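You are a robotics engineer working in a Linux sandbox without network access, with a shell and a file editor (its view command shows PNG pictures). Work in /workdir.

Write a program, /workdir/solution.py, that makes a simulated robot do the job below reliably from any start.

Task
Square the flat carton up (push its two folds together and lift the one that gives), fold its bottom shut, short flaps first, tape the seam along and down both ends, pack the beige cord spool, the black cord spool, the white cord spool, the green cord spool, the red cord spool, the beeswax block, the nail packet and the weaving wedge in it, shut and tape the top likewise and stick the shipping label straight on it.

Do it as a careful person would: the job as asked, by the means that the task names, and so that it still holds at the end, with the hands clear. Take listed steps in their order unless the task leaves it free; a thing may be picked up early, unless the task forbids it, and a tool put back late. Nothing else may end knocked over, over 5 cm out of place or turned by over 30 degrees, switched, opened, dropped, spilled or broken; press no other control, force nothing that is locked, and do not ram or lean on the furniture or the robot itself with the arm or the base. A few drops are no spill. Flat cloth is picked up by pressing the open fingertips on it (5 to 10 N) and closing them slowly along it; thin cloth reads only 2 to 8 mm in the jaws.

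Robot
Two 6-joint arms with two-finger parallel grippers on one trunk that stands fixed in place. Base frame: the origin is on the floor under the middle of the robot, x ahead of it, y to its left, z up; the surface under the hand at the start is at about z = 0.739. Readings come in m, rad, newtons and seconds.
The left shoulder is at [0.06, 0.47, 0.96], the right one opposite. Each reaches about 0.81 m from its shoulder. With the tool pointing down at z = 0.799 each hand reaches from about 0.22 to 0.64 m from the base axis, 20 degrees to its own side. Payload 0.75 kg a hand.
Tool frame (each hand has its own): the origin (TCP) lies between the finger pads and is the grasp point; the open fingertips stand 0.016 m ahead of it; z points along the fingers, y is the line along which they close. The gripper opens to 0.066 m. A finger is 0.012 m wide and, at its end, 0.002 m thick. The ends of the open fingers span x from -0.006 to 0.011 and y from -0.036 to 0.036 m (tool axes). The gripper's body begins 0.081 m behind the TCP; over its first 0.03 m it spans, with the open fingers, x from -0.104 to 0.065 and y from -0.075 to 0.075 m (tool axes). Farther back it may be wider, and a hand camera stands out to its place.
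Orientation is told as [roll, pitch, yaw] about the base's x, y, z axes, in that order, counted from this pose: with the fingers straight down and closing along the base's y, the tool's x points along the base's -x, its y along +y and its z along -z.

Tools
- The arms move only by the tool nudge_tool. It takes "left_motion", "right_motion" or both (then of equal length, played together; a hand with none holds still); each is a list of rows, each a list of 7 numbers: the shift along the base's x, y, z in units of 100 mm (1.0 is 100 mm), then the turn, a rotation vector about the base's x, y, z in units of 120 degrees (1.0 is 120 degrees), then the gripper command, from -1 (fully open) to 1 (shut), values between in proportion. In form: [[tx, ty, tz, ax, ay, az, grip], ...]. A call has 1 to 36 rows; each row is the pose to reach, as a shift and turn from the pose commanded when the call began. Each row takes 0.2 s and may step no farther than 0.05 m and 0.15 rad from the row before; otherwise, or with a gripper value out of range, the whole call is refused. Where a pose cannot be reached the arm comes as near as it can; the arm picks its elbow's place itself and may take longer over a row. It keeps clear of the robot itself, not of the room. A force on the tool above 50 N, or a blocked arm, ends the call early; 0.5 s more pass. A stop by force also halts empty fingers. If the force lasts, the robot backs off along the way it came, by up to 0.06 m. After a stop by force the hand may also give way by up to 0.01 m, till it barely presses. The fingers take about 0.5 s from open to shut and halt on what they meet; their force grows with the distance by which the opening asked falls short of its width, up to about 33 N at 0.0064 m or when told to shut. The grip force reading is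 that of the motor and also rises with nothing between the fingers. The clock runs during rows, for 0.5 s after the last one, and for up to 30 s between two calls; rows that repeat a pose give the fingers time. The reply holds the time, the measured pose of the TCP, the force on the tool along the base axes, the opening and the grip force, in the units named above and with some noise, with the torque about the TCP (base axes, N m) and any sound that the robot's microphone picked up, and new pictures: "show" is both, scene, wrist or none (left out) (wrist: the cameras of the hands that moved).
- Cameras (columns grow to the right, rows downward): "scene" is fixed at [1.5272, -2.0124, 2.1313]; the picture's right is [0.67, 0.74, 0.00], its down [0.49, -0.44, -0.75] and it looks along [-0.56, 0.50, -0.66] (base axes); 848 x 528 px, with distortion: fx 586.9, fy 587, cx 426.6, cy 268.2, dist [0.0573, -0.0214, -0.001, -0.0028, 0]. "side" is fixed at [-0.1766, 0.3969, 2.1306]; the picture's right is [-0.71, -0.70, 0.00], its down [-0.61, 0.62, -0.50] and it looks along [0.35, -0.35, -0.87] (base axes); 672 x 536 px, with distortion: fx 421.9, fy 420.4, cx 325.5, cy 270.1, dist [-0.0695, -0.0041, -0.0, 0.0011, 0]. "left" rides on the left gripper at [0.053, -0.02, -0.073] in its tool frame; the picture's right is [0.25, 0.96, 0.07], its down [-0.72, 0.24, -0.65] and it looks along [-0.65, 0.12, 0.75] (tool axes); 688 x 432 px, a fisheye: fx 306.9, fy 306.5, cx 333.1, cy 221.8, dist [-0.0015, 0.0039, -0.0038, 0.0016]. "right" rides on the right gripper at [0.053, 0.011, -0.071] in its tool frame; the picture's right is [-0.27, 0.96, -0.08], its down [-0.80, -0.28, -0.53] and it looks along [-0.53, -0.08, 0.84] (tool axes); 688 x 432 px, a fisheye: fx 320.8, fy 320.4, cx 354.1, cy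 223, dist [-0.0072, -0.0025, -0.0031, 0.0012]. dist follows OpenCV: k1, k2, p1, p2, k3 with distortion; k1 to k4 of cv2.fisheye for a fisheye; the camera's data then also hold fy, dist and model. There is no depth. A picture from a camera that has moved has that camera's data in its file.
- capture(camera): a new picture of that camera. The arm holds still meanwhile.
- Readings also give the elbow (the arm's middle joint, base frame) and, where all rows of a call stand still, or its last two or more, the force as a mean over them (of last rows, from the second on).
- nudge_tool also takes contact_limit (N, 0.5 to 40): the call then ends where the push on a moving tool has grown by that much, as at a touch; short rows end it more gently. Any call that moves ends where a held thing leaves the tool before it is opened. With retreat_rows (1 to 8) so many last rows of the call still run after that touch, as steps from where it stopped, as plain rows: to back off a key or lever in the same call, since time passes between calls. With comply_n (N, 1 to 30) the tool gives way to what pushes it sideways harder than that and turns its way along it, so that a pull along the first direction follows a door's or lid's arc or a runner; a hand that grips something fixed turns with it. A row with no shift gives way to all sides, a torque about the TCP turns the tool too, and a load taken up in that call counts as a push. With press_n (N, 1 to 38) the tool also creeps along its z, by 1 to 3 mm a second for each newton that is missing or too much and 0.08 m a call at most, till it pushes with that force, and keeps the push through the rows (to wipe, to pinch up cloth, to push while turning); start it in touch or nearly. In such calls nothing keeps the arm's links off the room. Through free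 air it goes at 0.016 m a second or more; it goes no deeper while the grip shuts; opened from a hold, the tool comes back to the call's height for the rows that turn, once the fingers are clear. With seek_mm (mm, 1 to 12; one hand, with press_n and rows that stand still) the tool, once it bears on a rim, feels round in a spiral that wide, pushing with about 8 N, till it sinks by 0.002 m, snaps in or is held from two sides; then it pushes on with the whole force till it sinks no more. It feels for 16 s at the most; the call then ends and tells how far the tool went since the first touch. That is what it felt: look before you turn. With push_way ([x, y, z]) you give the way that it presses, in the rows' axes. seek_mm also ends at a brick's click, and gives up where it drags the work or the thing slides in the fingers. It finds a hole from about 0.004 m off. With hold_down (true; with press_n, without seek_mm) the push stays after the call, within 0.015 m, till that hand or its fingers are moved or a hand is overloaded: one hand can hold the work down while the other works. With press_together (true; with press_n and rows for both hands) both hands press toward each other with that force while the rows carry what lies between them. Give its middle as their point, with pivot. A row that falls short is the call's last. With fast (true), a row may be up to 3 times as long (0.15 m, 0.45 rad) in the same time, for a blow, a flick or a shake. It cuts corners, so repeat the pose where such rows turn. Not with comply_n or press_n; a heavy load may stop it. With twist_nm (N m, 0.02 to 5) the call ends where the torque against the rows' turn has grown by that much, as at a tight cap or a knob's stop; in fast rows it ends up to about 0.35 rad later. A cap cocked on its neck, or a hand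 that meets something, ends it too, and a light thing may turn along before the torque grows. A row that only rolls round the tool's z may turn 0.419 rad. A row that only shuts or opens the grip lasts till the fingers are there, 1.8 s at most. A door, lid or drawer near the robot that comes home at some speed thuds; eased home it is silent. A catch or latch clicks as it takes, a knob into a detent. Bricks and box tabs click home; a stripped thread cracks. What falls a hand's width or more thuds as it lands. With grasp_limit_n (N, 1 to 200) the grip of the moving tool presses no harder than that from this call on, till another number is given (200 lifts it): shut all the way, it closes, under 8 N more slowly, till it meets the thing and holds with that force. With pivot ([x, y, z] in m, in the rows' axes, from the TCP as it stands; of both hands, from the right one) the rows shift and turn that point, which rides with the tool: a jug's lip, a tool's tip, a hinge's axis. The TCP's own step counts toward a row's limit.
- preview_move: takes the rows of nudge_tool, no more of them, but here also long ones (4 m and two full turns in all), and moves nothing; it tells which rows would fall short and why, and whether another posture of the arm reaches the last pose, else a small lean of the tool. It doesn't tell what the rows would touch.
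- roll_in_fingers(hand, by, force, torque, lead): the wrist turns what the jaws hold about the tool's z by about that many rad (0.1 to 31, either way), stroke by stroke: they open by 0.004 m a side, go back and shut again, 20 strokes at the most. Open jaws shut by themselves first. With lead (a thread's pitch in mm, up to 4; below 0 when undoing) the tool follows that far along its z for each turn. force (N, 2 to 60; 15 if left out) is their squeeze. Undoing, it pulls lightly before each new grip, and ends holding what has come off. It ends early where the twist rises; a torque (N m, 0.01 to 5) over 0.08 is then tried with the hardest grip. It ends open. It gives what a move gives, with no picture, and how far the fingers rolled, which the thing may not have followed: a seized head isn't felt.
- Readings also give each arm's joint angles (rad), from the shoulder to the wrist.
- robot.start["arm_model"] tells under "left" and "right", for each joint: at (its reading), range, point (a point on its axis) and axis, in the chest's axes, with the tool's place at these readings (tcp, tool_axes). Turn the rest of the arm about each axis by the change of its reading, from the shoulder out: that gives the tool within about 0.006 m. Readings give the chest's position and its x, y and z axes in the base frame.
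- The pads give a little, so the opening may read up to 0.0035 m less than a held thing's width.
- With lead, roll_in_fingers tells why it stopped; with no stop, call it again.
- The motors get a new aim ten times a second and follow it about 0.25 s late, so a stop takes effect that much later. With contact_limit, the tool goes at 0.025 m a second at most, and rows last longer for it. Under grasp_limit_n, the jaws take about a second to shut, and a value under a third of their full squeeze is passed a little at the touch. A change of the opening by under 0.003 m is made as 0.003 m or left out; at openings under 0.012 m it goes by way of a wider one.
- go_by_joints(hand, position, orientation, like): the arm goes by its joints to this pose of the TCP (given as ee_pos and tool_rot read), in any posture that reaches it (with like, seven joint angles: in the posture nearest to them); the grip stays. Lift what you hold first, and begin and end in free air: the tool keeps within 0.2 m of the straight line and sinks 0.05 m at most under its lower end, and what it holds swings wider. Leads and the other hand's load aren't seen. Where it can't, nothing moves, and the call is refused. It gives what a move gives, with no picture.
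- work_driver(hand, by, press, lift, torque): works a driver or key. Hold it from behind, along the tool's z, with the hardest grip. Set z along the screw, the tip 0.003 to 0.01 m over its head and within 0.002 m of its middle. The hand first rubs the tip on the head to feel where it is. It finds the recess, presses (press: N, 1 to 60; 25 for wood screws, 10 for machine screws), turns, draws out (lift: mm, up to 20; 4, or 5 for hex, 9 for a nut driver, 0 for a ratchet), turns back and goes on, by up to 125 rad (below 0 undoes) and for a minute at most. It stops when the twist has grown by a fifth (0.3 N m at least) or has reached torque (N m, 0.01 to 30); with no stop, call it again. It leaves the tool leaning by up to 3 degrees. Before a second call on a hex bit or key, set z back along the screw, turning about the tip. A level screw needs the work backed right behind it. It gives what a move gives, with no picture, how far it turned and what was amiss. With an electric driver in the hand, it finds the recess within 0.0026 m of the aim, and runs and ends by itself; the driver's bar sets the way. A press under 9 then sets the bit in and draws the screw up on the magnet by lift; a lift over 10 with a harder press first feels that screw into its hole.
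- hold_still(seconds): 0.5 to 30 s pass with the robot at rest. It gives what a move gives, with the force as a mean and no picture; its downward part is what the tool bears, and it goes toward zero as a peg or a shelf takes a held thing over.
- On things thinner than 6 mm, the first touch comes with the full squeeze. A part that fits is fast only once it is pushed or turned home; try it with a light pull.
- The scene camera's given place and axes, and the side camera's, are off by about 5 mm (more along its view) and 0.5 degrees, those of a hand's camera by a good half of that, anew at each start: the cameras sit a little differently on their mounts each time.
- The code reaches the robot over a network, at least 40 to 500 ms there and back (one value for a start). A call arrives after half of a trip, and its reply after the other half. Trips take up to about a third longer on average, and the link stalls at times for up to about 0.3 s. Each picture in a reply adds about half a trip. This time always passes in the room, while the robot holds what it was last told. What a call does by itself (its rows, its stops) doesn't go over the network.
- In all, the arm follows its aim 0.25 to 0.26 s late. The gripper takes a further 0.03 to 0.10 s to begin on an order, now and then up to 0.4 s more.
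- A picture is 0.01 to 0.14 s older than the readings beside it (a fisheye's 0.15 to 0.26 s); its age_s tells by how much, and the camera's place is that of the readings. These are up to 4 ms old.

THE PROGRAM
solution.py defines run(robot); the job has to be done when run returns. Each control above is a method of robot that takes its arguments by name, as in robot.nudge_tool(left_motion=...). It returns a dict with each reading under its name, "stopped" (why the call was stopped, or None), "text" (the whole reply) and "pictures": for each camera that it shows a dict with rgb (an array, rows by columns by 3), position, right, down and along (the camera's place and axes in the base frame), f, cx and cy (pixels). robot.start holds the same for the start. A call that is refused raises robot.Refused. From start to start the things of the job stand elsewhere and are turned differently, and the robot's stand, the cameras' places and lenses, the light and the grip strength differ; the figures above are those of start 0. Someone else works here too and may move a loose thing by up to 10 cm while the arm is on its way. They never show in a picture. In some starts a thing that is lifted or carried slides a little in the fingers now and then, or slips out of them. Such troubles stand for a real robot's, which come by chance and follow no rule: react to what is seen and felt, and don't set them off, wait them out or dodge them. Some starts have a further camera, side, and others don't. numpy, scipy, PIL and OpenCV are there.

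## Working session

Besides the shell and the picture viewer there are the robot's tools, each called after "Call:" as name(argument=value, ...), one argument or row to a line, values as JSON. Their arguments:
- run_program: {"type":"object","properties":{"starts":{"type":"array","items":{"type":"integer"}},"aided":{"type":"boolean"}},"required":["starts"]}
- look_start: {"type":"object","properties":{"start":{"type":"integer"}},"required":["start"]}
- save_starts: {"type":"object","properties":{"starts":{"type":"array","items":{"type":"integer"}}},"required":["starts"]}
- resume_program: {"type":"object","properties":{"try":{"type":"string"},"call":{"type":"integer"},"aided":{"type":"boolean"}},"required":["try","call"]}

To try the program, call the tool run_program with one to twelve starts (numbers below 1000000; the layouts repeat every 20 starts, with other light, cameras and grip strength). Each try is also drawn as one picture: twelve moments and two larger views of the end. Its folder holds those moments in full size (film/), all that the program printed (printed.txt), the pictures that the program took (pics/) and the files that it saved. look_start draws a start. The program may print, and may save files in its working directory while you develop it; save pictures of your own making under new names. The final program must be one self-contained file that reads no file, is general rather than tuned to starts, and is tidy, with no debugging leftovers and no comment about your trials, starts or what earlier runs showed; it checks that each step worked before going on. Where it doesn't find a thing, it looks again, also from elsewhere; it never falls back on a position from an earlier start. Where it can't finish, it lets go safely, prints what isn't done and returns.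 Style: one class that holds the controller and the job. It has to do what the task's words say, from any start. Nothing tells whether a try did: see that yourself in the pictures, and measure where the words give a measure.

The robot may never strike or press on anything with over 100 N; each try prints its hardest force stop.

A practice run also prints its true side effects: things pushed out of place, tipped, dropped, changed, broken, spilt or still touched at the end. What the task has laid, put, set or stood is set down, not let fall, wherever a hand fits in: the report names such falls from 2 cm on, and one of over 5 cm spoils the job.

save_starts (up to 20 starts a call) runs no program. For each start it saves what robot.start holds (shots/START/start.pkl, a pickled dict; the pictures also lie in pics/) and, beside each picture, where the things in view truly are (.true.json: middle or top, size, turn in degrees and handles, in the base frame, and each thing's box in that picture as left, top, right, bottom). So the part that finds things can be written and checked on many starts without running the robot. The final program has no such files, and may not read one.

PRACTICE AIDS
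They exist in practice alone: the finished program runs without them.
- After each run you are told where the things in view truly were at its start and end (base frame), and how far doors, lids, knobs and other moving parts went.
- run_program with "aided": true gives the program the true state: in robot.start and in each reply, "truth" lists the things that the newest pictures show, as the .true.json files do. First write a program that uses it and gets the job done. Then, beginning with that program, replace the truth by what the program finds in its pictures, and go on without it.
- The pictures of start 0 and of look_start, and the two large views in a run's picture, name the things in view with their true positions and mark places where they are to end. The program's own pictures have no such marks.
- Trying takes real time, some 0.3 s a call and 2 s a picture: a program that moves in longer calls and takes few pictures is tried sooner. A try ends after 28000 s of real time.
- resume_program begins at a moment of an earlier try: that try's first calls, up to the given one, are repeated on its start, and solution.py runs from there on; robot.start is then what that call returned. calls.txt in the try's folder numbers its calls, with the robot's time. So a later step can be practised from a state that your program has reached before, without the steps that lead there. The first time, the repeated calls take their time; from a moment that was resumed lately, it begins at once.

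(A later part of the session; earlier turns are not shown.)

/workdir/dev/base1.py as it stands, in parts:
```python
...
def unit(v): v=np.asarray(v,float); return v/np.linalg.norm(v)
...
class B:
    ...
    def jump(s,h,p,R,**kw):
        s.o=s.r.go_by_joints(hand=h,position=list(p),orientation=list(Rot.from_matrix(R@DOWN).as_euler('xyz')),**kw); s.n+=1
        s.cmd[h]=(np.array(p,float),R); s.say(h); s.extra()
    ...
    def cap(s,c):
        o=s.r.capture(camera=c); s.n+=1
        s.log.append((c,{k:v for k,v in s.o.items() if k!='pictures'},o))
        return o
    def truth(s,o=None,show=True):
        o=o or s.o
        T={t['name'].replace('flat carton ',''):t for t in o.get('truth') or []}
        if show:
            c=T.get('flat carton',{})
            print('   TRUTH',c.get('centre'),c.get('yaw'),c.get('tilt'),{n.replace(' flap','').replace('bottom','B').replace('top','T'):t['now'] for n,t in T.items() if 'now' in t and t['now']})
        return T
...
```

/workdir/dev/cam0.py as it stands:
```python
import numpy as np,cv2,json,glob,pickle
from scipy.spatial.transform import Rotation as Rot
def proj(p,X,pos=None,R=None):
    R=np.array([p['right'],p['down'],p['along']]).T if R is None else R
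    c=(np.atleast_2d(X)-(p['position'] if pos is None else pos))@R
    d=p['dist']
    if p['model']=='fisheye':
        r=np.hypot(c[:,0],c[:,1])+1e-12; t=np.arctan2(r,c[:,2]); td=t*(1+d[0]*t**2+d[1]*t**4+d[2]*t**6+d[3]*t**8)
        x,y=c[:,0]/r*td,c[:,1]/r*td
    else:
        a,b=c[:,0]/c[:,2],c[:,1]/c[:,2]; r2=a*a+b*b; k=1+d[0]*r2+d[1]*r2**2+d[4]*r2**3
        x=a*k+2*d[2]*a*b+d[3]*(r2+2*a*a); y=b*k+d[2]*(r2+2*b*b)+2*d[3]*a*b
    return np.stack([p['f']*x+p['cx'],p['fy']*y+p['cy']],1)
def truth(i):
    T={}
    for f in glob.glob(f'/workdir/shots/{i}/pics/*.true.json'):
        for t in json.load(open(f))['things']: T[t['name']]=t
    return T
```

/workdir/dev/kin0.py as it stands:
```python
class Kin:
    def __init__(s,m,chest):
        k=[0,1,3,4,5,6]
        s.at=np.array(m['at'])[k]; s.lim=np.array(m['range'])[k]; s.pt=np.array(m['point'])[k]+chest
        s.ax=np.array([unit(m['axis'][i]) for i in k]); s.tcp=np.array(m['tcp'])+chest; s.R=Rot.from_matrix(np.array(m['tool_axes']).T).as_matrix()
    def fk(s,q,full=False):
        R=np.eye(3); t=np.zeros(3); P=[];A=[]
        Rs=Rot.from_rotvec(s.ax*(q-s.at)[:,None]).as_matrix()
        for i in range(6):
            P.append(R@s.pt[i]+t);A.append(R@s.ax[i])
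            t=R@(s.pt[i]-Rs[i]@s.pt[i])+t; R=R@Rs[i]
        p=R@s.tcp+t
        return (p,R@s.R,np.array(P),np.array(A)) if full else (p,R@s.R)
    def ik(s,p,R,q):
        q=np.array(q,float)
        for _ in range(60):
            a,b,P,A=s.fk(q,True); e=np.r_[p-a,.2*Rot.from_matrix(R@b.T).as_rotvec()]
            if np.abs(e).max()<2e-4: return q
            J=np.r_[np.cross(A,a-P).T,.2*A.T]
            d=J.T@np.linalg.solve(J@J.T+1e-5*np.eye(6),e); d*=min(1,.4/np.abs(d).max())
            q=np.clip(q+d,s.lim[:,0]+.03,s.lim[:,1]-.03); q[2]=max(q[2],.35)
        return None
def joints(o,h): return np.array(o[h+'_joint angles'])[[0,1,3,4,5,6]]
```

Call:
run_program(
  starts=[0,3,11],
)

```text
start 0: the program ran to its end; ended at 208 s after 108 calls; force stops 0; side effects: none; picture: runs/004_start0/film.png
truly, at the start (base frame, m): flat carton middle [0.435, 0.1, 0.741], turned -93.0 degrees; beige cord spool middle [0.423, 0.411, 0.761], turned -72.0 degrees; flat carton inside top [0.39, 0.102, 0.828], turned -93.0 degrees; black cord spool middle [0.318, 0.325, 0.761], turned -52.0 degrees; white cord spool middle [0.34, 0.416, 0.761], turned 34.0 degrees; green cord spool middle [0.618, 0.433, 0.761], turned 58.0 degrees; red cord spool middle [0.554, 0.403, 0.761], turned 98.0 degrees; beeswax block middle [0.501, 0.32, 0.751], turned -81.0 degrees; nail packet middle [0.411, 0.338, 0.755], turned -13.0 degrees; weaving wedge middle [0.619, 0.325, 0.749], turned -83.0 degrees; shipping label middle [0.565, -0.292, 0.814], turned -93.0 degrees; flat carton back bottom flap middle [0.332, -0.065, 0.751], turned to 0.0 degrees (shut 90.0, open 0.0); flat carton front bottom flap middle [0.341, 0.105, 0.741], turned to 0.0 degrees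 (shut 90.0, open 0.0); flat carton left bottom flap middle [0.347, 0.14, 0.748], turned to 0.0 degrees (shut 90.0, open 0.0); flat carton back wall middle [0.426, -0.07, 0.751], turned to 178.0 degrees (shut 90.0, open 0.0); flat carton left wall middle [0.436, 0.135, 0.748], turned to 2.0 degrees (shut 90.0, open 0.0)
truly, at the end (base frame, m): beige cord spool middle [0.423, 0.411, 0.761], turned -72.0 degrees; flat carton inside top [0.39, 0.102, 0.828], turned -93.0 degrees; black cord spool middle [0.318, 0.325, 0.761], turned -52.0 degrees; white cord spool middle [0.34, 0.416, 0.761], turned 34.0 degrees; green cord spool middle [0.618, 0.433, 0.761], turned 58.0 degrees; red cord spool middle [0.554, 0.403, 0.761], turned 98.0 degrees; beeswax block middle [0.501, 0.32, 0.751], turned -81.0 degrees; nail packet middle [0.411, 0.338, 0.755], turned -13.0 degrees; weaving wedge middle [0.619, 0.325, 0.749], turned -83.0 degrees; shipping label middle [0.565, -0.292, 0.814], turned -93.0 degrees; red tape gun middle [0.413, -0.401, 0.768], turned 7.0 degrees; flat carton left bottom flap middle [0.347, 0.14, 0.748], turned to 0.0 degrees (shut 90.0, open 0.0); label feeder middle [0.591, -0.294, 0.777], turned -93.0 degrees; flat carton left wall middle [0.436, 0.135, 0.748], turned to 2.0 degrees (shut 90.0, open 0.0); flat carton front bottom flap middle [0.341, 0.105, 0.741], turned to 0.0 degrees (shut 90.0, open 0.0); flat carton right bottom flap middle [0.334, -0.1, 0.744], turned to -0.0 degrees (shut 90.0, open 0.0)
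truly, parts that move: flat carton back bottom flap turns from 90 (shut) to 0 (open) degrees: 0 at the start, 0 to 0 on the way, 0 at the end; flat carton front bottom flap turns from 90 (shut) to 0 (open) degrees: 0 at the start, 0 to 0 on the way, 0 at the end; flat carton left bottom flap turns from 90 (shut) to 0 (open) degrees: 0 at the start, 0 to 0 on the way, 0 at the end; flat carton back wall turns from 90 (shut) to 0 (open) degrees: 178 at the start, 178 to 178 on the way, 178 at the end; flat carton left wall turns from 90 (shut) to 0 (open) degrees: 2 at the start, 2 to 2 on the way, 2 at the end; flat carton left top flap turns from 90 (shut) to 0 (open) degrees: 0 at the start, 0 to 0 on the way, 0 at the end; flat carton front top flap turns from 90 (shut) to 0 (open) degrees: 0 at the start, 0 to 0 on the way, 0 at the end; flat carton back top flap turns from 90 (shut) to 0 (open) degrees: 0 at the start, 0 to 0 on the way, 0 at the end
6 -0.17   1.042] e [ 0. -0.  5.] [ 0.5  1.  -0.2] F [-6.4, -6.2, -3.2] gap 0.0661 q [ 0.73  0.49  0.94 -0.04  1.88 -0.22]
#75 r t143/105 [ 0.35  -0.037  0.966] e [-3. -2.  4.] [0.1 1.3 0.4] F [-3.6, -7.1, -1.6] gap 0.0661 q [ 1.09  0.64  0.95 -0.29  1.6   0.41]
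#77 r t146/108 [ 0.378 -0.023  0.881] e [-1. -1.  4.] [ 0.4  1.2 -0.6] F [-7.7, -8.7, -0.2] gap 0.0661 q [ 0.79  0.9   0.81  0.46  1.59 -0.16]
#79 r t150/111 [0.424 0.023 0.889] e [-1. -2.  0.] [-0.8 -0.6 -0.1] F [-2.9, -3.0, -0.2] gap 0.0661 q [0.9  1.01 0.51 0.13 1.48 1.79]
#81 r t156/114 [ 0.314 -0.259  1.07 ] e [-1.  3.  5.] [-0.6  1.9  0.1] F [3.6, 4.4, 3.0] gap 0.0661 q [ 0.84 -0.29  1.89 -0.26  1.26 -0.74]
#83 r t160/117 [ 0.396 -0.123  0.994] e [-3. -1.  5.] [0.3 0.3 0.4] F [-4.1, -2.5, 0.2] gap 0.0661 q [0.64 0.3  1.46 0.42 1.22 0.35]
#85 r t166/121 [ 0.331 -0.092  0.919] e [-0. -1. -2.] [-2.   2.4 -0.4] F [3.4, 5.5, -0.7] gap 0.0661 q [ 1.01  0.17  1.94 -0.3   0.53 -1.25]
#87 r t169/124 [ 0.362 -0.159  0.975] e [-2. -0. -4.] [-0.9  2.3  0.7] F [-0.5, 0.5, -4.3] gap 0.0661 q [ 0.84  0.1   1.76 -0.12  0.99 -0.31]
#89 r t173/126 [ 0.323 -0.228  0.992] e [-1.  1.  5.] [0.4 0.3 0.3] F [4.8, 2.9, 0.6] gap 0.0661 q [ 0.53 -0.3   2.28  0.65  0.66  0.08]
#91 r t177/129 [ 0.303 -0.126  1.003] e [-0. -1.  6.] [ 0.6  1.5 -0.2] F [-2.8, -4.7, -2.2] gap 0.0661 q [ 0.95  0.25  1.43  0.02  1.51 -0.17]
#93 r t181/132 [ 0.471 -0.153  1.069] e [-1. -0.  3.] [-1.3  2.1  0.3] F [-5.1, -4.0, -2.8] gap 0.0661 q [ 0.56  0.33  1.16  0.26  1.33 -1.69]
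#95 r t186/135 [ 0.319 -0.078  1.074] e [1. 0. 3.] [ 0.4 -0.3  0.1] F [-1.9, -3.7, -1.9] gap 0.0661 q [0.97 0.27 1.18 0.03 1.51 0.9 ]
#97 r t190/138 [ 0.361 -0.123  1.079] e [1. 1. 5.] [-0.3  1.9 -1. ] F [1.9, 2.9, 4.2] gap 0.0661 q [ 0.94  0.6   0.64 -0.22  2.12 -1.09]
#99 r t195/141 [ 0.412 -0.181  0.948] e [ 1. -1. -5.] [-0.1  2.1 -0.2] F [7.9, 4.1, -0.8] gap 0.0661 q [ 0.42  0.54  1.32  0.64  1.6  -0.19]
#101 r t199/144 [ 0.457 -0.217  0.883] e [-3. -2.  4.] [-0.4  2.   0.4] F [-6.3, -1.3, 0.8] gap 0.0661 q [ 0.26  0.75  1.28  0.8   1.61 -1.66]
#103 r t201/146 [ 0.48  -0.186  0.951] e [-1.  1. -6.] [ 0.1  3.1 -0.1] F [-1.7, -0.4, -2.7] gap 0.0661 q [ 0.46  0.67  0.96  0.34  1.66 -1.01]
#105 r t204/149 [ 0.417 -0.135  0.954] e [ 0. -0. -6.] [-0.8  2.9  0.4] F [8.6, 5.2, -0.6] gap 0.0661 q [ 0.54  0.59  1.17  0.56  1.58 -0.93]
#107 r t207/151 [ 0.3   -0.399  1.046] e [ 0.  1. -4.] [-0.1  1.1  0.4] F [4.3, 1.6, 2.3] gap 0.0661 q [ 0.28 -0.34  1.97  0.    1.53  0.28]

start 3: the program ran to its end; ended at 187 s after 108 calls; force stops 0; side effects: none; picture: runs/004_start3/film.png
truly, at the start (base frame, m): flat carton middle [0.458, 0.104, 0.744], turned -97.0 degrees; beige cord spool middle [0.557, 0.399, 0.763], turned -100.0 degrees; flat carton inside top [0.414, 0.11, 0.831], turned -97.0 degrees; black cord spool middle [0.459, 0.385, 0.763], turned -62.0 degrees; white cord spool middle [0.329, 0.388, 0.763], turned 26.0 degrees; green cord spool middle [0.421, 0.277, 0.763], turned 36.0 degrees; red cord spool middle [0.537, 0.479, 0.763], turned 126.0 degrees; beeswax block middle [0.622, 0.322, 0.754], turned 97.0 degrees; nail packet middle [0.423, 0.511, 0.758], turned 27.0 degrees; weaving wedge middle [0.517, 0.281, 0.753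], turned 91.0 degrees; shipping label middle [0.635, -0.277, 0.818], turned -101.0 degrees; flat carton back bottom flap middle [0.343, -0.052, 0.754], turned to 0.0 degrees (shut 90.0, open 0.0); flat carton front bottom flap middle [0.365, 0.116, 0.744], turned to 0.0 degrees (shut 90.0, open 0.0); flat carton left bottom flap middle [0.373, 0.15, 0.751], turned to 0.0 degrees (shut 90.0, open 0.0); flat carton back wall middle [0.436, -0.064, 0.754], turned to 178.0 degrees (shut 90.0, open 0.0); flat carton left wall middle [0.462, 0.139, 0.751], turned to 2.0 degrees (shut 90.0, open 0.0)
truly, at the end (base frame, m): flat carton middle [0.458, 0.104, 0.744], turned -97.0 degrees; beige cord spool middle [0.557, 0.399, 0.763], turned -100.0 degrees; flat carton inside top [0.414, 0.11, 0.831], turned -97.0 degrees; black cord spool middle [0.459, 0.385, 0.763], turned -62.0 degrees; white cord spool middle [0.329, 0.388, 0.763], turned 26.0 degrees; green cord spool middle [0.421, 0.277, 0.763], turned 36.0 degrees; red cord spool middle [0.537, 0.479, 0.763], turned 126.0 degrees; beeswax block middle [0.622, 0.322, 0.754], turned 97.0 degrees; nail packet middle [0.423, 0.511, 0.758], turned 27.0 degrees; weaving wedge middle [0.517, 0.281, 0.753], turned 91.0 degrees; shipping label middle [0.635, -0.277, 0.818], turned -101.0 degrees; red tape gun middle [0.509, -0.402, 0.771], turned -37.0 degrees; flat carton left bottom flap middle [0.373, 0.15, 0.751], turned to 0.0 degrees (shut 90.0, open 0.0); flat carton front bottom flap middle [0.365, 0.116, 0.744], turned to 0.0 degrees (shut 90.0, open 0.0); flat carton left wall middle [0.462, 0.139, 0.751], turned to 2.0 degrees (shut 90.0, open 0.0); flat carton right bottom flap middle [0.343, -0.088, 0.747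], turned to -0.0 degrees (shut 90.0, open 0.0)
truly, parts that move: flat carton back bottom flap turns from 90 (shut) to 0 (open) degrees: 0 at the start, 0 to 0 on the way, 0 at the end; flat carton front bottom flap turns from 90 (shut) to 0 (open) degrees: 0 at the start, 0 to 0 on the way, 0 at the end; flat carton left bottom flap turns from 90 (shut) to 0 (open) degrees: 0 at the start, 0 to 0 on the way, 0 at the end; flat carton back wall turns from 90 (shut) to 0 (open) degrees: 178 at the start, 178 to 178 on the way, 178 at the end; flat carton left wall turns from 90 (shut) to 0 (open) degrees: 2 at the start, 2 to 2 on the way, 2 at the end; flat carton left top flap turns from 90 (shut) to 0 (open) degrees: 0 at the start, 0 to 0 on the way, 0 at the end; flat carton front top flap turns from 90 (shut) to 0 (open) degrees: 0 at the start, 0 to 0 on the way, 0 at the end; flat carton right bottom flap turns from 90 (shut) to 0 (open) degrees: -0 at the start, -0 to -0 on the way, -0 at the end
.405 -0.171  1.043] e [-0. -1.  7.] [ 0.6  1.4 -0.1] F [-7.3, -6.0, -4.9] gap 0.0659 q [ 0.73  0.49  0.94 -0.04  1.89 -0.22]
#75 r t130/100 [ 0.352 -0.036  0.966] e [-1. -1.  4.] [0.4 1.3 0.5] F [-5.4, -8.1, -1.1] gap 0.0659 q [ 1.09  0.65  0.94 -0.29  1.59  0.41]
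#77 r t132/103 [ 0.379 -0.024  0.881] e [ 0. -2.  4.] [ 0.2  1.3 -0.5] F [-7.8, -8.1, -1.0] gap 0.0659 q [ 0.78  0.91  0.8   0.46  1.6  -0.16]
#79 r t136/106 [0.424 0.025 0.889] e [-1. -1. -0.] [-0.6 -0.6 -0.1] F [2.8, 3.1, 1.3] gap 0.0659 q [0.9  1.01 0.5  0.13 1.49 1.79]
#81 r t141/109 [ 0.313 -0.26   1.069] e [-2.  2.  4.] [-0.6  2.3  0.3] F [2.9, 4.0, 1.9] gap 0.0659 q [ 0.84 -0.29  1.9  -0.26  1.26 -0.75]
#83 r t145/112 [ 0.395 -0.124  0.993] e [-3. -2.  5.] [0.4 0.4 0.5] F [-4.4, -3.6, -0.5] gap 0.0659 q [0.64 0.3  1.46 0.42 1.22 0.34]
#85 r t150/115 [ 0.333 -0.091  0.919] e [ 1. -1. -1.] [-2.3  2.6 -0.4] F [3.4, 5.3, -1.6] gap 0.0659 q [ 1.01  0.18  1.93 -0.29  0.55 -1.26]
#87 r t154/118 [ 0.362 -0.159  0.974] e [-2. -1. -4.] [-1.   2.4  1.2] F [0.7, -0.2, -3.3] gap 0.0659 q [ 0.84  0.1   1.76 -0.11  0.99 -0.33]
#89 r t157/121 [ 0.323 -0.228  0.992] e [-1.  1.  5.] [0.4 0.3 0.7] F [4.7, 2.4, 0.3] gap 0.0659 q [ 0.53 -0.3   2.28  0.65  0.67  0.06]
#91 r t160/123 [ 0.302 -0.126  1.004] e [-1. -1.  6.] [ 0.5  1.6 -0.4] F [-4.6, -6.4, -2.5] gap 0.0659 q [ 0.95  0.25  1.43  0.02  1.52 -0.17]
#93 r t164/126 [ 0.471 -0.151  1.069] e [-1.  2.  4.] [-1.3  2.1  0.1] F [-5.9, -3.0, -3.1] gap 0.0659 q [ 0.56  0.33  1.14  0.26  1.33 -1.68]
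#95 r t168/129 [ 0.318 -0.078  1.075] e [ 1. -1.  5.] [ 0.5 -0.1  0.1] F [-4.9, -5.7, -3.0] gap 0.0659 q [0.97 0.26 1.18 0.04 1.52 0.9 ]
#97 r t172/132 [ 0.361 -0.123  1.078] e [1. 1. 4.] [-0.7  2.  -0.8] F [1.9, 1.8, 1.9] gap 0.0659 q [ 0.94  0.6   0.65 -0.22  2.11 -1.09]
#99 r t176/135 [ 0.411 -0.18   0.949] e [ 0. -0. -4.] [-0.   1.8 -0.3] F [6.6, 2.8, -1.3] gap 0.0659 q [ 0.42  0.54  1.33  0.64  1.6  -0.19]
#101 r t180/137 [ 0.456 -0.214  0.885] e [-3. -0.  6.] [-0.2  2.2  0.7] F [-2.3, 0.3, 2.8] gap 0.0659 q [ 0.26  0.76  1.27  0.8   1.62 -1.65]
#103 r t182/139 [ 0.48  -0.187  0.957] e [-1. -0. -1.] [0.  2.7 0. ] F [-3.7, -1.9, -3.2] gap 0.0659 q [ 0.46  0.67  0.96  0.34  1.67 -1.01]
#105 r t184/141 [ 0.417 -0.136  0.955] e [ 0. -1. -5.] [-0.6  2.9  0.6] F [9.1, 5.2, -1.1] gap 0.0659 q [ 0.53  0.59  1.16  0.56  1.58 -0.93]
#107 r t187/143 [ 0.301 -0.399  1.046] e [ 1.  1. -4.] [-0.1  1.2  0.2] F [4.0, 1.4, 2.2] gap 0.0659 q [ 0.28 -0.34  1.97  0.    1.53  0.28]

start 11: the program ran to its end; ended at 157 s after 108 calls; force stops 0; side effects: none; picture: runs/004_start11/film.png
truly, at the start (base frame, m): flat carton middle [0.445, 0.098, 0.739], turned -89.0 degrees; beige cord spool middle [0.322, 0.342, 0.757], turned -84.0 degrees; flat carton inside top [0.401, 0.097, 0.825], turned -89.0 degrees; black cord spool middle [0.421, 0.413, 0.757], turned -47.0 degrees; white cord spool middle [0.498, 0.418, 0.757], turned -9.0 degrees; green cord spool middle [0.325, 0.413, 0.757], turned 54.0 degrees; red cord spool middle [0.406, 0.348, 0.757], turned 126.0 degrees; beeswax block middle [0.502, 0.314, 0.749], turned -100.0 degrees; nail packet middle [0.628, 0.395, 0.752], turned -69.0 degrees; weaving wedge middle [0.604, 0.262, 0.747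], turned -107.0 degrees; shipping label middle [0.603, -0.284, 0.812], turned -89.0 degrees; flat carton front bottom flap middle [0.351, 0.096, 0.739], turned to 0.0 degrees (shut 90.0, open 0.0); flat carton back bottom flap middle [0.355, -0.074, 0.748], turned to 0.0 degrees (shut 90.0, open 0.0); flat carton left bottom flap middle [0.355, 0.131, 0.746], turned to 0.0 degrees (shut 90.0, open 0.0); flat carton back wall middle [0.449, -0.072, 0.748], turned to 178.0 degrees (shut 90.0, open 0.0); flat carton left wall middle [0.444, 0.133, 0.746], turned to 2.0 degrees (shut 90.0, open 0.0)
truly, at the end (base frame, m): flat carton middle [0.445, 0.098, 0.739], turned -89.0 degrees; beige cord spool middle [0.322, 0.342, 0.757], turned -84.0 degrees; flat carton inside top [0.401, 0.097, 0.825], turned -89.0 degrees; black cord spool middle [0.421, 0.413, 0.757], turned -47.0 degrees; white cord spool middle [0.498, 0.418, 0.757], turned -9.0 degrees; green cord spool middle [0.325, 0.413, 0.757], turned 54.0 degrees; red cord spool middle [0.406, 0.348, 0.757], turned 126.0 degrees; beeswax block middle [0.502, 0.314, 0.749], turned -100.0 degrees; nail packet middle [0.628, 0.395, 0.752], turned -69.0 degrees; weaving wedge middle [0.604, 0.262, 0.747], turned -107.0 degrees; shipping label middle [0.603, -0.284, 0.812], turned -89.0 degrees; red tape gun middle [0.46, -0.403, 0.766], turned 11.0 degrees; flat carton left bottom flap middle [0.355, 0.131, 0.746], turned to 0.0 degrees (shut 90.0, open 0.0); flat carton left wall middle [0.444, 0.133, 0.746], turned to 2.0 degrees (shut 90.0, open 0.0); flat carton right bottom flap middle [0.36, -0.109, 0.742], turned to -0.0 degrees (shut 90.0, open 0.0); flat carton front bottom flap middle [0.351, 0.096,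 0.739], turned to 0.0 degrees (shut 90.0, open 0.0)
truly, parts that move: flat carton front bottom flap turns from 90 (shut) to 0 (open) degrees: 0 at the start, 0 to 0 on the way, 0 at the end; flat carton back bottom flap turns from 90 (shut) to 0 (open) degrees: 0 at the start, 0 to 0 on the way, 0 at the end; flat carton left bottom flap turns from 90 (shut) to 0 (open) degrees: 0 at the start, 0 to 0 on the way, 0 at the end; flat carton back wall turns from 90 (shut) to 0 (open) degrees: 178 at the start, 178 to 178 on the way, 178 at the end; flat carton left wall turns from 90 (shut) to 0 (open) degrees: 2 at the start, 2 to 2 on the way, 2 at the end; flat carton left top flap turns from 90 (shut) to 0 (open) degrees: 0 at the start, 0 to 0 on the way, 0 at the end; flat carton front top flap turns from 90 (shut) to 0 (open) degrees: 0 at the start, 0 to 0 on the way, 0 at the end; flat carton right bottom flap turns from 90 (shut) to 0 (open) degrees: -0 at the start, -0 to -0 on the way, -0 at the end
73 r t107/88 [ 0.406 -0.171  1.041] e [-0. -1.  4.] [ 0.6  1.4 -0.1] F [-6.9, -5.9, -2.8] gap 0.066 q [ 0.73  0.49  0.94 -0.04  1.88 -0.22]
#75 r t109/89 [ 0.349 -0.034  0.965] e [-4.  1.  3.] [0.2 1.4 0.4] F [-4.9, -8.3, -1.3] gap 0.066 q [ 1.09  0.65  0.94 -0.29  1.6   0.42]
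#77 r t111/91 [ 0.378 -0.025  0.881] e [-1. -3.  3.] [ 0.2  1.1 -0.8] F [-7.7, -8.0, -0.2] gap 0.066 q [ 0.79  0.89  0.83  0.46  1.58 -0.16]
#79 r t115/94 [0.424 0.024 0.89 ] e [-1. -2.  1.] [-0.7 -0.5 -0.1] F [-3.0, -4.5, -0.8] gap 0.066 q [0.9  1.01 0.5  0.13 1.5  1.79]
#81 r t119/97 [ 0.315 -0.26   1.071] e [0. 3. 7.] [-0.3  1.9  0.1] F [3.8, 3.8, 3.2] gap 0.066 q [ 0.84 -0.29  1.89 -0.26  1.26 -0.75]
#83 r t123/100 [ 0.395 -0.125  0.992] e [-4. -2.  3.] [ 0.2  0.5 -0.1] F [-4.6, -4.0, -1.1] gap 0.066 q [0.64 0.3  1.47 0.42 1.21 0.35]
#85 r t127/103 [ 0.331 -0.091  0.919] e [-1. -1. -1.] [-2.2  2.6 -0.1] F [3.3, 5.1, -1.2] gap 0.066 q [ 1.01  0.18  1.93 -0.29  0.54 -1.26]
#87 r t130/106 [ 0.362 -0.159  0.975] e [-2. -0. -3.] [-1.   2.4  0.5] F [0.1, -0.5, -3.9] gap 0.066 q [ 0.84  0.1   1.76 -0.11  1.   -0.31]
#89 r t133/108 [ 0.323 -0.227  0.993] e [-1.  2.  5.] [0.5 0.3 0.3] F [3.9, 2.8, 0.7] gap 0.066 q [ 0.54 -0.3   2.28  0.65  0.66  0.08]
#91 r t136/110 [ 0.302 -0.127  1.003] e [-1. -2.  5.] [ 0.3  1.5 -0.4] F [-4.3, -4.0, -0.9] gap 0.066 q [ 0.95  0.25  1.43  0.02  1.51 -0.17]
#93 r t138/113 [ 0.472 -0.154  1.07 ] e [ 1. -1.  4.] [-1.1  2.   0.4] F [-6.0, -4.9, -3.5] gap 0.066 q [ 0.56  0.33  1.15  0.26  1.33 -1.7 ]
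#95 r t142/116 [ 0.317 -0.078  1.076] e [-0.  0.  5.] [ 0.4 -0.1  0.2] F [-4.0, -6.1, -4.2] gap 0.066 q [0.98 0.26 1.18 0.03 1.52 0.9 ]
#97 r t146/118 [ 0.361 -0.122  1.078] e [1. 2. 4.] [-0.4  2.1 -0.8] F [5.2, 5.4, 3.9] gap 0.066 q [ 0.94  0.6   0.64 -0.22  2.12 -1.09]
#99 r t150/121 [ 0.414 -0.18   0.95 ] e [ 2. -1. -3.] [ 0.1  1.9 -0.3] F [8.1, 4.1, -1.3] gap 0.066 q [ 0.42  0.54  1.32  0.64  1.61 -0.19]
#101 r t152/123 [ 0.456 -0.214  0.884] e [-3. -0.  6.] [-0.2  2.2  0.4] F [-7.4, -1.8, 0.1] gap 0.066 q [ 0.26  0.75  1.28  0.8   1.61 -1.65]
#103 r t154/125 [ 0.478 -0.188  0.95 ] e [-3. -0. -7.] [-0.2  3.1 -0.1] F [-1.9, 0.1, -3.4] gap 0.066 q [ 0.46  0.67  0.98  0.34  1.66 -1.01]
#105 r t156/127 [ 0.416 -0.135  0.956] e [-1. -0. -5.] [-0.6  2.6  0.4] F [8.9, 5.9, -0.4] gap 0.066 q [ 0.54  0.58  1.18  0.56  1.57 -0.93]
#107 r t157/128 [ 0.3   -0.399  1.046] e [ 0.  1. -4.] [-0.1  0.9  0.5] F [4.1, 1.3, 1.5] gap 0.066 q [ 0.29 -0.35  1.97  0.    1.53  0.28]
```

```bash
cd /workdir; cat > dev/cal1.py <<'E'
import sys; sys.path.insert(0,'/workdir/dev')
from cam0 import *
exec(open('/workdir/dev/base1.py').read()); exec(open('/workdir/dev/kin0.py').read())
from scipy.optimize import least_squares
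from scipy.ndimage import map_coordinates
def flatframe(i):
    T=truth(i); c=np.array(T['flat carton']['centre']); b=np.array(T['flat carton back wall']['pivot'])
    v=(c-b);v[2]=0;v=unit(v); u=np.array([v[1],-v[0],0]); c[2]=T['flat carton']['foot_top_z'][0]
    return c,u,v
def flatmodel(g):
    Lb,Ll,sl,sr,eL,eR=g
    zt=.0132; zl=lambda y:.0073+(.12-y)/.17*.006
    S=[]
    for s in(-1,1):
        S+=[((s*Lb,-.28,zt),(s*Lb,-.06,zt),(s,0,0)),((s*Ll,-.04,zl(-.04)),(s*Ll,.11,zl(.11)),(s,0,0)),
            ((s*.056,-.05+sl,zt),(s*.125,-.05+sl,zt),(0,-1,0)),((s*.056,-.05-sr,zt),(s*.125,-.05-sr,zt),(0,1,0)),
            ((s*.056,.12-eL,.0073),(s*.125,.12-eL,.0073),(0,1,0)),((s*.056,-.29+eR,zt),(s*.125,-.29+eR,zt),(0,-1,0))]
    S+=[((-.04,.12,.0073),(.04,.12,.0073),(0,1,0)),((-.04,-.29,zt),(.04,-.29,zt),(0,-1,0))]
    P=[];Tn=[];N=[]
    for k,(a,b,n) in enumerate(S):
        m=[24,18,8,8,8,8][k%6] if k<12 else 8
        P+=list(np.linspace(a,b,m));Tn+=[unit(np.subtract(b,a))]*m;N+=[n]*m
    return np.array(P),np.array(Tn),np.array(N,float)
G0=np.array([.137,.133,.003,.001,.003,.001])
def campose(p,x):
    R=np.array([p['right'],p['down'],p['along']]).T
    return p['position']+x[:3],Rot.from_rotvec(x[3:]).as_matrix()@R
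def fitpic(p,F,g,x0):
    c,u,v=F; M=np.array([u,v,Z]); P,Tn,N=flatmodel(g); P=P@M+c;Tn=Tn@M;N=N@M
    im=cv2.GaussianBlur(p['rgb'].astype(np.float32),(0,0),.6); f=im[...,0]-im[...,2]
    dark=cv2.dilate(cv2.morphologyEx((im.max(2)<75).astype(np.uint8),cv2.MORPH_OPEN,np.ones((11,11))),np.ones((11,11)))
    x=x0.copy()
    for w in(30,20,12,7,4,3,3):
        pos,R=campose(p,x); q=proj(p,P,pos,R); t=proj(p,P+1e-3*Tn,pos,R)-q; t/=np.linalg.norm(t,axis=1)[:,None]
        n=np.stack([t[:,1],-t[:,0]],1); n*=np.sign(((proj(p,P+1e-3*N,pos,R)-q)*n).sum(1))[:,None]
        s=np.arange(-w,w+.1,.25); Q=q[:,None]+n[:,None]*s[None,:,None]
        pr=map_coordinates(f,[Q[...,1],Q[...,0]],order=1,mode='nearest'); gr=pr[:,:-6]-pr[:,6:]
        k=gr.argmax(1); m=q+n*s[k+3][:,None]
        ok=(gr.max(1)>8)&(m[:,0]>5)&(m[:,0]<682)&(m[:,1]>4)&(m[:,1]<427)&(k>0)&(k<gr.shape[1]-1)
        ok&=map_coordinates(dark,[m[:,1],m[:,0]],order=0)==0
        if ok.sum()<30: return None
        def res(x): return np.r_[((proj(p,P[ok],*campose(p,x))-m[ok])*n[ok]).sum(1),x[:3]/.02*(w/3),x[3:]/.1]
        x=least_squares(res,x,loss='cauchy',f_scale=w/6,x_scale=.01).x
    r=res(x)[:-6]; return x,ok,m,n,r
if __name__=='__main__':
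  out={}
  for st in(0,3,11):
    L=pickle.load(open(f'/workdir/runs/004_start{st}/log.pkl','rb')); F=flatframe(st); D=[]
    for h,o,c in L:
        if h=='scene':continue
        p=c['pictures'][h]; r=fitpic(p,F,G0,np.zeros(6))
        if r is None or (np.abs(r[4])<1.2).sum()<55: continue
        p=dict(p);del p['rgb']; D.append((h,o,p,r))
    c,u,v=F; M=np.array([u,v,Z])
    def res(z):
        P=flatmodel(z[:6])[0]@M+c
        return np.concatenate([((proj(p,P[r[1]],*campose(p,z[6+6*i:12+6*i]))-r[2][r[1]])*r[3][r[1]]).sum(1) for i,(h,o,p,r) in enumerate(D)])
    z=least_squares(res,np.r_[G0,np.concatenate([d[3][0] for d in D])],loss='cauchy',f_scale=.5,x_scale=.01,max_nfev=15)
    print(st,len(D),z.x[:6]*1000,np.median(np.abs(z.fun)))
    out[st]=[(h,o,p,r,z.x[6+6*i:12+6*i]) for i,(h,o,p,r) in enumerate(D)],z.x[:6]
  pickle.dump(out,open('/workdir/dev/cal1.pkl','wb'))
  for h,o,p,r,x in out[0][0]:
    tcp=np.array(o[h+'_ee_pos']); d=x[:3]+Rot.from_rotvec(x[3:]).apply(tcp-p['position'])-(tcp-p['position'])
    print(h[0],(np.abs(r[4])<1).sum(),(d*1000).round(0),np.degrees(x[3:]).round(1),joints(o,h).round(1))
E
python3 dev/cal1.py
```

```text
0 51 [136.371 132.984   2.838   3.015   3.431   3.291] 0.15596744924436995
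3 51 [136.429 132.978   2.789   3.15    3.365   3.248] 0.1474070132861236
11 52 [136.387 133.      2.736   3.162   3.433   3.205] 0.15255776623613
l 92 [4. 0. 3.] [-0.6  0.2 -2.3] [ 0.7  0.3  1.8  0.3  0.7 -1.5]
l 106 [2. 2. 1.] [ 0.2  1.6 -3.5] [ 1.   0.2  1.3 -0.1  1.4 -0.3]
l 90 [ 6.  8. -1.] [ 2.2  0.1 -0.9] [ 1.2  0.4  2.  -1.1  0.6  1.5]
l 92 [0. 3. 1.] [-0.3  1.2 -3. ] [ 0.8 -0.1  1.9 -0.1  1.1  0.4]
l 116 [2. 2. 2.] [-2.   0.6 -3.8] [ 0.7  0.4  1.2  0.3  1.6 -0.3]
l 95 [ 2. -1.  5.] [-2.7 -0.1 -3.2] [ 0.5  0.8  0.9  0.5  1.5 -2.2]
l 90 [0. 2. 4.] [-1.7 -0.5 -3.9] [ 0.5  0.8  0.5  0.4  1.7 -1.4]
l 94 [ 0.  4. -1.] [ 0.6  1.7 -2.4] [ 1.   0.5  1.5 -0.3  1.   0.3]
l 127 [ 1. -1. -1.] [ 0.9  2.2 -3.4] [ 1.   0.5  0.9 -0.3  1.5 -1.8]
l 84 [-1.  5.  0.] [ 0.2  2.2 -2.9] [ 1.1  0.7  1.1 -0.2  1.3  0.9]
l 66 [13.  3.  3.] [-1.4 -2.1 -1.1] [ 0.4  0.2  2.2  1.5  0.7 -0.9]
l 121 [0. 6. 5.] [-3.9 -0.6 -3. ] [0.6 0.6 0.9 0.7 1.7 1.5]
l 130 [ 1. -0.  2.] [-2.  -1.5 -2.9] [ 0.3 -0.4  2.2  0.6  1.2  0. ]
l 110 [4. 1. 4.] [-4.  -2.  -1.8] [ 0.1  0.6  1.4  0.7  1.7 -1. ]
l 84 [4. 4. 1.] [ 1.1  0.9 -2.2] [ 1.   0.1  1.8 -0.3  0.7 -0.2]
l 89 [1. 1. 2.] [-2.2 -1.  -2.6] [ 0.4 -0.1  2.   0.5  1.1  0.1]
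l 85 [2. 4. 2.] [-2.4  0.9 -4. ] [0.7 0.9 0.4 0.3 1.8 0.1]
l 91 [2. 2. 1.] [-0.5  1.  -2.7] [ 0.8  0.4  1.6  0.   1.  -0.2]
l 96 [ 3. -0.  2.] [-0.5  0.9 -2.7] [ 0.7  0.4  1.6  0.1  0.9 -1.6]
l 115 [3. 3. 3.] [-1.8  0.2 -3.4] [0.7 0.2 1.4 0.4 1.2 1.3]
l 128 [ 2.  2. -3.] [ 1.7  3.8 -1.9] [ 1.1  0.4  1.2 -0.7  1.7 -0.9]
l 90 [ 2. -0.  1.] [-1.7  0.1 -2.4] [ 0.6  0.1  2.   0.3  0.9 -0.5]
l 104 [-0.  2.  0.] [-0.4  2.5 -2.8] [ 1.   0.4  1.4 -0.1  1.4  0.3]
l 119 [3. 2. 1.] [-3.6 -0.1 -3.5] [ 0.3  0.4  1.1  0.4  1.9 -0.4]
l 90 [-2.  4.  1.] [-0.1  2.3 -2.5] [ 1.1  0.5  1.5 -0.2  1.2  1.3]
l 80 [3. 4. 0.] [ 1.4  1.8 -2.2] [ 1.2  0.5  1.5 -0.5  1.  -0.3]
r 99 [ 5.  2. 10.] [5.1 0.3 1.7] [0.2 0.4 1.7 0.7 1.5 0.1]
r 112 [6. 1. 6.] [2.8 2.  2. ] [ 0.7  0.1  2.1  0.8  0.8 -0. ]
r 110 [  5. -11.   1.] [-0.7  5.   3.1] [ 1.1  0.7  0.6 -0.2  2.1  0.1]
r 105 [ 1. -2. -1.] [1.4 3.3 2. ] [ 0.5  0.2  1.8  0.2  0.9 -1. ]
r 98 [ 5. -4.  4.] [3.  1.2 3. ] [0.6 0.1 1.6 0.7 1.3 1.1]
r 116 [ 2. -8. -5.] [-0.1  3.9  2.8] [ 0.7  0.4  1.2  0.1  1.1 -1.6]
r 115 [ 1. -3.  3.] [2.3 3.4 2.9] [ 0.8  0.1  1.6  0.3  1.4 -0.2]
r 126 [3. 4. 3.] [2.7 1.3 1.7] [ 0.4 -0.1  2.4  0.9  0.5 -1.8]
r 123 [-2. -2. -1.] [1.4 3.3 2.5] [ 0.5 -0.1  1.8  0.2  1.1 -1.6]
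r 96 [ 4. -6.  1.] [1.3 5.5 2.9] [ 0.7  0.5  0.9 -0.   1.9 -0.2]
r 106 [  4. -10.  -2.] [-1.2  4.8  1.6] [ 1.1  0.6  1.  -0.3  1.6  0.4]
r 88 [ 3. -6.  8.] [2.6 3.4 3.1] [ 0.8  0.9  0.8  0.5  1.6 -0.2]
r 88 [  6. -11.   1.] [0.1 3.7 3.2] [0.9 1.  0.5 0.1 1.5 1.8]
r 120 [-1. -5. -8.] [-0.8  4.2  1.4] [ 0.8 -0.3  1.9 -0.3  1.3 -0.7]
r 128 [ 1. -3.  2.] [2.  2.3 2.8] [0.6 0.3 1.5 0.4 1.2 0.3]
r 101 [  7. -14.  -7.] [-2.2  2.6 -0.1] [ 1.   0.2  1.9 -0.3  0.5 -1.3]
r 102 [ 3. -7. -4.] [-0.5  4.1  1.4] [ 0.8  0.1  1.8 -0.1  1.  -0.3]
r 112 [4. 2. 1.] [1.8 1.3 2.3] [ 0.5 -0.3  2.3  0.6  0.7  0.1]
r 120 [ 0. -6.  0.] [0.2 4.4 2.2] [ 0.9  0.3  1.4  0.   1.5 -0.2]
r 120 [ 2. -5. -2.] [0.9 3.3 3.8] [ 0.6  0.3  1.2  0.3  1.3 -1.7]
r 119 [ 4. -9. -1.] [-0.3  3.5  3. ] [1.  0.3 1.2 0.  1.5 0.9]
r 106 [ -2. -10.  -1.] [0.  5.2 2.6] [ 0.9  0.6  0.6 -0.2  2.1 -1.1]
r 112 [ 5. -1. 10.] [4.4 2.  2.5] [ 0.4  0.5  1.3  0.6  1.6 -0.2]
r 112 [ 0. -3.  5.] [3.1 3.5 3.4] [ 0.5  0.7  1.   0.3  1.7 -1. ]
r 102 [ 1. -3.  9.] [3.5 2.5 3.2] [ 0.5  0.6  1.2  0.6  1.6 -0.9]
```

```bash
cd /workdir; cat > dev/cal2.py <<'E'
from cal1 import *
out=pickle.load(open('/workdir/dev/cal1.pkl','rb'))
def grav(K,q):
    p,R,P,A=K.fk(q,True)
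    ms=[(.8,P[1]*.3+P[2]*.7,1),(.32,P[2]*.65+P[4]*.35,2),(.41,P[2]*.15+P[4]*.85,3),(.115,P[4]+R[:,2]*.047,4),(.5,p+R@[-.01,0,-.11],5)]
    t=np.zeros(6)
    for m,c,k in ms:
        for j in range(k+1): t[j]+=A[j]@np.cross(c-P[j],[0,0,-9.81*m])
    return t
names=['off']*6+['cam']*6+['cmp']*6+['play']*6+['base']*6+['gain']*6+['dir']*6
for use in (['off','cam'],['off','cam','cmp'],['off','cam','cmp','play'],['off','cam','cmp','play','base'],['off','cam','cmp','play','gain'],['off','cam','cmp','play','dir'],['off','cam','cmp','play','dir','gain','base']):
  print(use); mask=np.array([n in use for n in names])
  for st in out:
    S=pickle.load(open(f'/workdir/runs/004_start{st}/start.pkl','rb'))
    for h in('left','right'):
        K=Kin(S['arm_model'][h],S['chest position']); D=[d for d in out[st][0] if d[0]==h]
        pre=[];ql=joints(S,h)
        for _,o,p,r,x in D:
            q=joints(o,h); a,R=K.fk(q); Rc=np.array([p['right'],p['down'],p['along']]).T
            pre.append((q,grav(K,q),R.T@(p['position']-a),R.T@Rc,campose(p,x),np.sign(q-ql))); ql=q
        def res(y):
            z=np.zeros(len(names)); z[mask]=y; E=[]
            for q,t,cp,cR,(tp,tR),dr in pre:
                a,R=K.fk(q+z[:6]+z[12:18]*t+z[18:24]*np.tanh(t/.03)+z[30:36]*(q-K.at)+z[36:42]*dr)
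                Rb=Rot.from_rotvec(z[27:30]).as_matrix(); a=Rb@(a-K.pt[1])+K.pt[1]+z[24:27]; R=Rb@R
                Rm=R@Rot.from_rotvec(z[9:12]).as_matrix()@cR
                E.append(np.r_[(a+R@(cp+z[6:9])+Rm@[0,0,.2]-tp-tR@[0,0,.2])*1000,np.degrees(Rot.from_matrix(Rm@tR.T).as_rotvec())*3])
            return np.r_[np.ravel(E),y/.03]
        f=least_squares(res,np.zeros(mask.sum()),x_scale=.01); E=f.fun[:len(pre)*6].reshape(-1,6)
        print(' ',st,h[0],'rms mm %.2f deg %.2f'%(E[:,:3].std(),E[:,3:].std()/3),end=' ')
        if len(use) in(2,4,7): print(' | '.join(' '.join('%.0f'%v for v in r) for r in f.x.reshape(-1,6)*1000))
        else: print()
E
cd dev; python3 cal2.py
```

```text
['off', 'cam']
  0 l rms mm 0.85 deg 0.17 -14 2 -6 35 12 -38 | 1 5 -1 3 1 38
  0 r rms mm 1.45 deg 0.30 -33 8 -18 53 58 -38 | -2 -3 3 -7 -1 -37
  3 l rms mm 7.89 deg 0.50 51 4 -5 -131 -10 4 | 0 -0 4 -6 11 -7
  3 r rms mm 1.41 deg 0.25 -16 8 -11 11 38 4 | -8 -5 8 -4 4 0
  11 l rms mm 1.32 deg 0.22 -18 -10 14 63 -26 20 | -4 1 -2 0 -1 -23
  11 r rms mm 1.48 deg 0.28 -0 10 -13 -34 39 -17 | -4 -6 5 3 3 -16
['off', 'cam', 'cmp']
  0 l rms mm 0.84 deg 0.18 
  0 r rms mm 1.18 deg 0.31 
  3 l rms mm 7.64 deg 0.58 
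  3 r rms mm 1.09 deg 0.23 
  11 l rms mm 1.24 deg 0.22 
  11 r rms mm 1.16 deg 0.28 
['off', 'cam', 'cmp', 'play']
  0 l rms mm 0.83 deg 0.18 -14 2 -3 36 12 -38 | 1 5 -0 3 1 38 | -0 -0 0 1 -5 2 | 0 2 -3 0 1 1
  0 r rms mm 1.16 deg 0.31 -32 15 -14 52 60 -38 | -1 -2 1 -6 -4 -37 | 0 -2 1 0 -13 -0 | 0 15 -14 -4 0 -0
  3 l rms mm 7.52 deg 0.65 50 9 7 -134 -12 3 | 0 -0 1 -5 7 -8 | -0 -1 -7 -65 -11 -4 | -0 9 7 0 6 -22
  3 r rms mm 1.08 deg 0.23 -15 15 -14 9 41 4 | -7 -4 6 -3 1 0 | 0 -2 3 -6 -14 -0 | 0 15 -14 -1 0 2
  11 l rms mm 1.24 deg 0.22 -18 -8 4 64 -27 20 | -4 1 -1 0 -0 -23 | -0 1 3 10 1 1 | -0 -8 4 1 0 -0
  11 r rms mm 1.15 deg 0.29 0 15 -10 -34 42 -17 | -3 -6 5 4 1 -16 | 0 -2 0 3 -5 -1 | -0 15 -10 -2 1 2
['off', 'cam', 'cmp', 'play', 'base']
  0 l rms mm 0.76 deg 0.16 
  0 r rms mm 0.70 deg 0.17 
  3 l rms mm 6.96 deg 0.50 
  3 r rms mm 0.81 deg 0.15 
  11 l rms mm 0.94 deg 0.19 
  11 r rms mm 0.87 deg 0.19 
['off', 'cam', 'cmp', 'play', 'gain']
  0 l rms mm 0.76 deg 0.18 
  0 r rms mm 1.07 deg 0.30 
  3 l rms mm 6.60 deg 0.64 
  3 r rms mm 0.99 deg 0.23 
  11 l rms mm 1.02 deg 0.23 
  11 r rms mm 1.00 deg 0.27 
['off', 'cam', 'cmp', 'play', 'dir']
  0 l rms mm 0.82 deg 0.18 
  0 r rms mm 1.12 deg 0.31 
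  3 l rms mm 7.26 deg 0.66 
  3 r rms mm 1.07 deg 0.23 
  11 l rms mm 1.15 deg 0.22 
  11 r rms mm 1.11 deg 0.28 
['off', 'cam', 'cmp', 'play', 'dir', 'gain', 'base']
  0 l rms mm 0.68 deg 0.17 -5 7 -3 35 11 -37 | 0 4 -0 1 1 37 | 0 -2 -1 12 6 1 | 0 7 -3 1 0 -1 | 1 2 -0 -5 -0 5 | -3 4 -2 6 2 -0 | 0 0 0 0 -1 0
  0 r rms mm 0.63 deg 0.17 -9 -8 7 53 52 -31 | -1 -1 2 -4 -4 -30 | -0 1 -2 20 3 0 | -0 -8 7 -0 -1 -5 | 11 -1 -1 6 2 -9 | 1 -8 -4 4 -3 2 | -0 -0 -0 0 -1 -0
  3 l rms mm 6.16 deg 0.66 47 9 -32 -138 -29 7 | 4 1 -19 5 -4 -12 | 0 -13 22 -82 -79 -5 | -0 9 -32 14 5 2 | 5 -5 -9 49 26 -47 | -83 43 -15 17 -13 -2 | 5 1 3 12 4 3
  3 r rms mm 0.77 deg 0.14 -2 8 5 13 33 8 | -7 -4 7 -4 1 6 | 0 -2 1 15 -12 0 | -0 8 5 -0 0 -1 | 8 -1 -1 5 -10 -2 | -1 -2 -6 -0 -4 0 | 0 -0 -0 0 -1 0
  11 l rms mm 0.88 deg 0.20 -10 4 2 62 -26 21 | -5 2 0 -1 1 -20 | 0 -1 -1 10 18 0 | -0 4 2 1 -0 -4 | -4 2 1 -6 0 10 | -1 -3 -4 3 2 1 | 0 1 0 -1 -1 -1
  11 r rms mm 0.82 deg 0.18 3 4 13 -32 33 -13 | -2 -5 6 4 -1 -14 | 0 -2 -3 23 -0 -0 | 0 4 13 -1 0 -2 | 8 3 1 2 -4 3 | 2 2 -7 -1 -4 1 | 0 -0 -1 -1 -1 -0
```

```bash
cd /workdir
cat > dev/fr.py <<'E'
from cal1 import *
import re
for st in (0,3,11):
  S=pickle.load(open(f'/workdir/runs/004_start{st}/start.pkl','rb'))
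  L=pickle.load(open(f'/workdir/runs/004_start{st}/log.pkl','rb'))
  lines=[l for l in open(f'/workdir/runs/004_start{st}/printed.txt') if l.startswith('#')]
  lines=lines[1:27]+lines[28:54]
  for h in('left','right'):
    K=Kin(S['arm_model'][h],S['chest position']); E=[];Dd=[];prev=None;fe=[]
    for (hh,o,c),l in zip(L,lines):
        if hh!=h: continue
        a=[np.array(x.split(),float) for x in re.findall(r'\[([^\],]*)\]',l)]
        q=joints(o,h); p,R,P,A=K.fk(q,True); J=np.r_[np.cross(A,p-P).T,A.T]; fe.append(p-o[h+'_ee_pos'])
        e=np.linalg.solve(J,np.r_[a[1]/1000,np.radians(a[2])])
        if prev is not None:
            d=np.linalg.solve(J,np.r_[p-prev[0],Rot.from_matrix(R@prev[1].T).as_rotvec()]); E.append(e);Dd.append(d)
        prev=p,R
    E=np.array(E);Dd=np.array(Dd); out=[]
    for j in range(6):
        k=np.abs(Dd[:,j])>.15; X=np.stack([np.ones(k.sum()),-np.sign(Dd[k,j])],1); w=np.linalg.lstsq(X,E[k,j])[0]
        out.append('%5.1f %5.1f (%.1f)'%(*w*1000,(E[k,j]-X@w).std()*1000))
    print(st,h[0],' | '.join(out),np.abs(fe).max().round(4))
E
cd dev; python3 fr.py
```

```text
0 l  -2.1   1.9 (4.8) |  13.5   7.1 (13.2) |  -1.6  -1.3 (20.6) |   1.6   2.9 (12.5) |   3.2   0.8 (16.0) |  -0.0  -1.2 (12.1) 0.0008
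0 r  -6.3   0.8 (4.4) |   6.6   4.4 (15.1) | -27.7   2.7 (23.5) |  12.9   8.0 (22.7) |  36.4   3.3 (25.3) |  -1.5   0.8 (24.7) 0.0006
3 l  -0.9   1.3 (4.8) |  11.4   6.9 (9.1) |   2.2   1.6 (11.0) |  -0.0   4.4 (10.3) |   2.2   0.7 (9.5) |   1.3   0.1 (9.2) 0.0006
3 r  -5.7   0.4 (4.0) |   5.0   3.1 (13.2) | -31.8   5.1 (28.5) |  13.8   7.6 (23.7) |  38.4   2.3 (27.5) |  -2.4   2.9 (26.7) 0.0007
11 l  -1.1   2.1 (5.0) |   9.6   7.1 (11.5) |   2.1   4.7 (14.4) |   1.6   5.3 (12.9) |   1.0   3.3 (11.7) |  -1.1  -0.6 (12.1) 0.0008
11 r  -4.9  -0.4 (3.7) |   6.1   2.0 (15.7) | -26.3   2.6 (25.5) |  14.5   8.2 (21.7) |  35.0   1.5 (25.9) |  -1.1  -0.3 (24.1) 0.001
```

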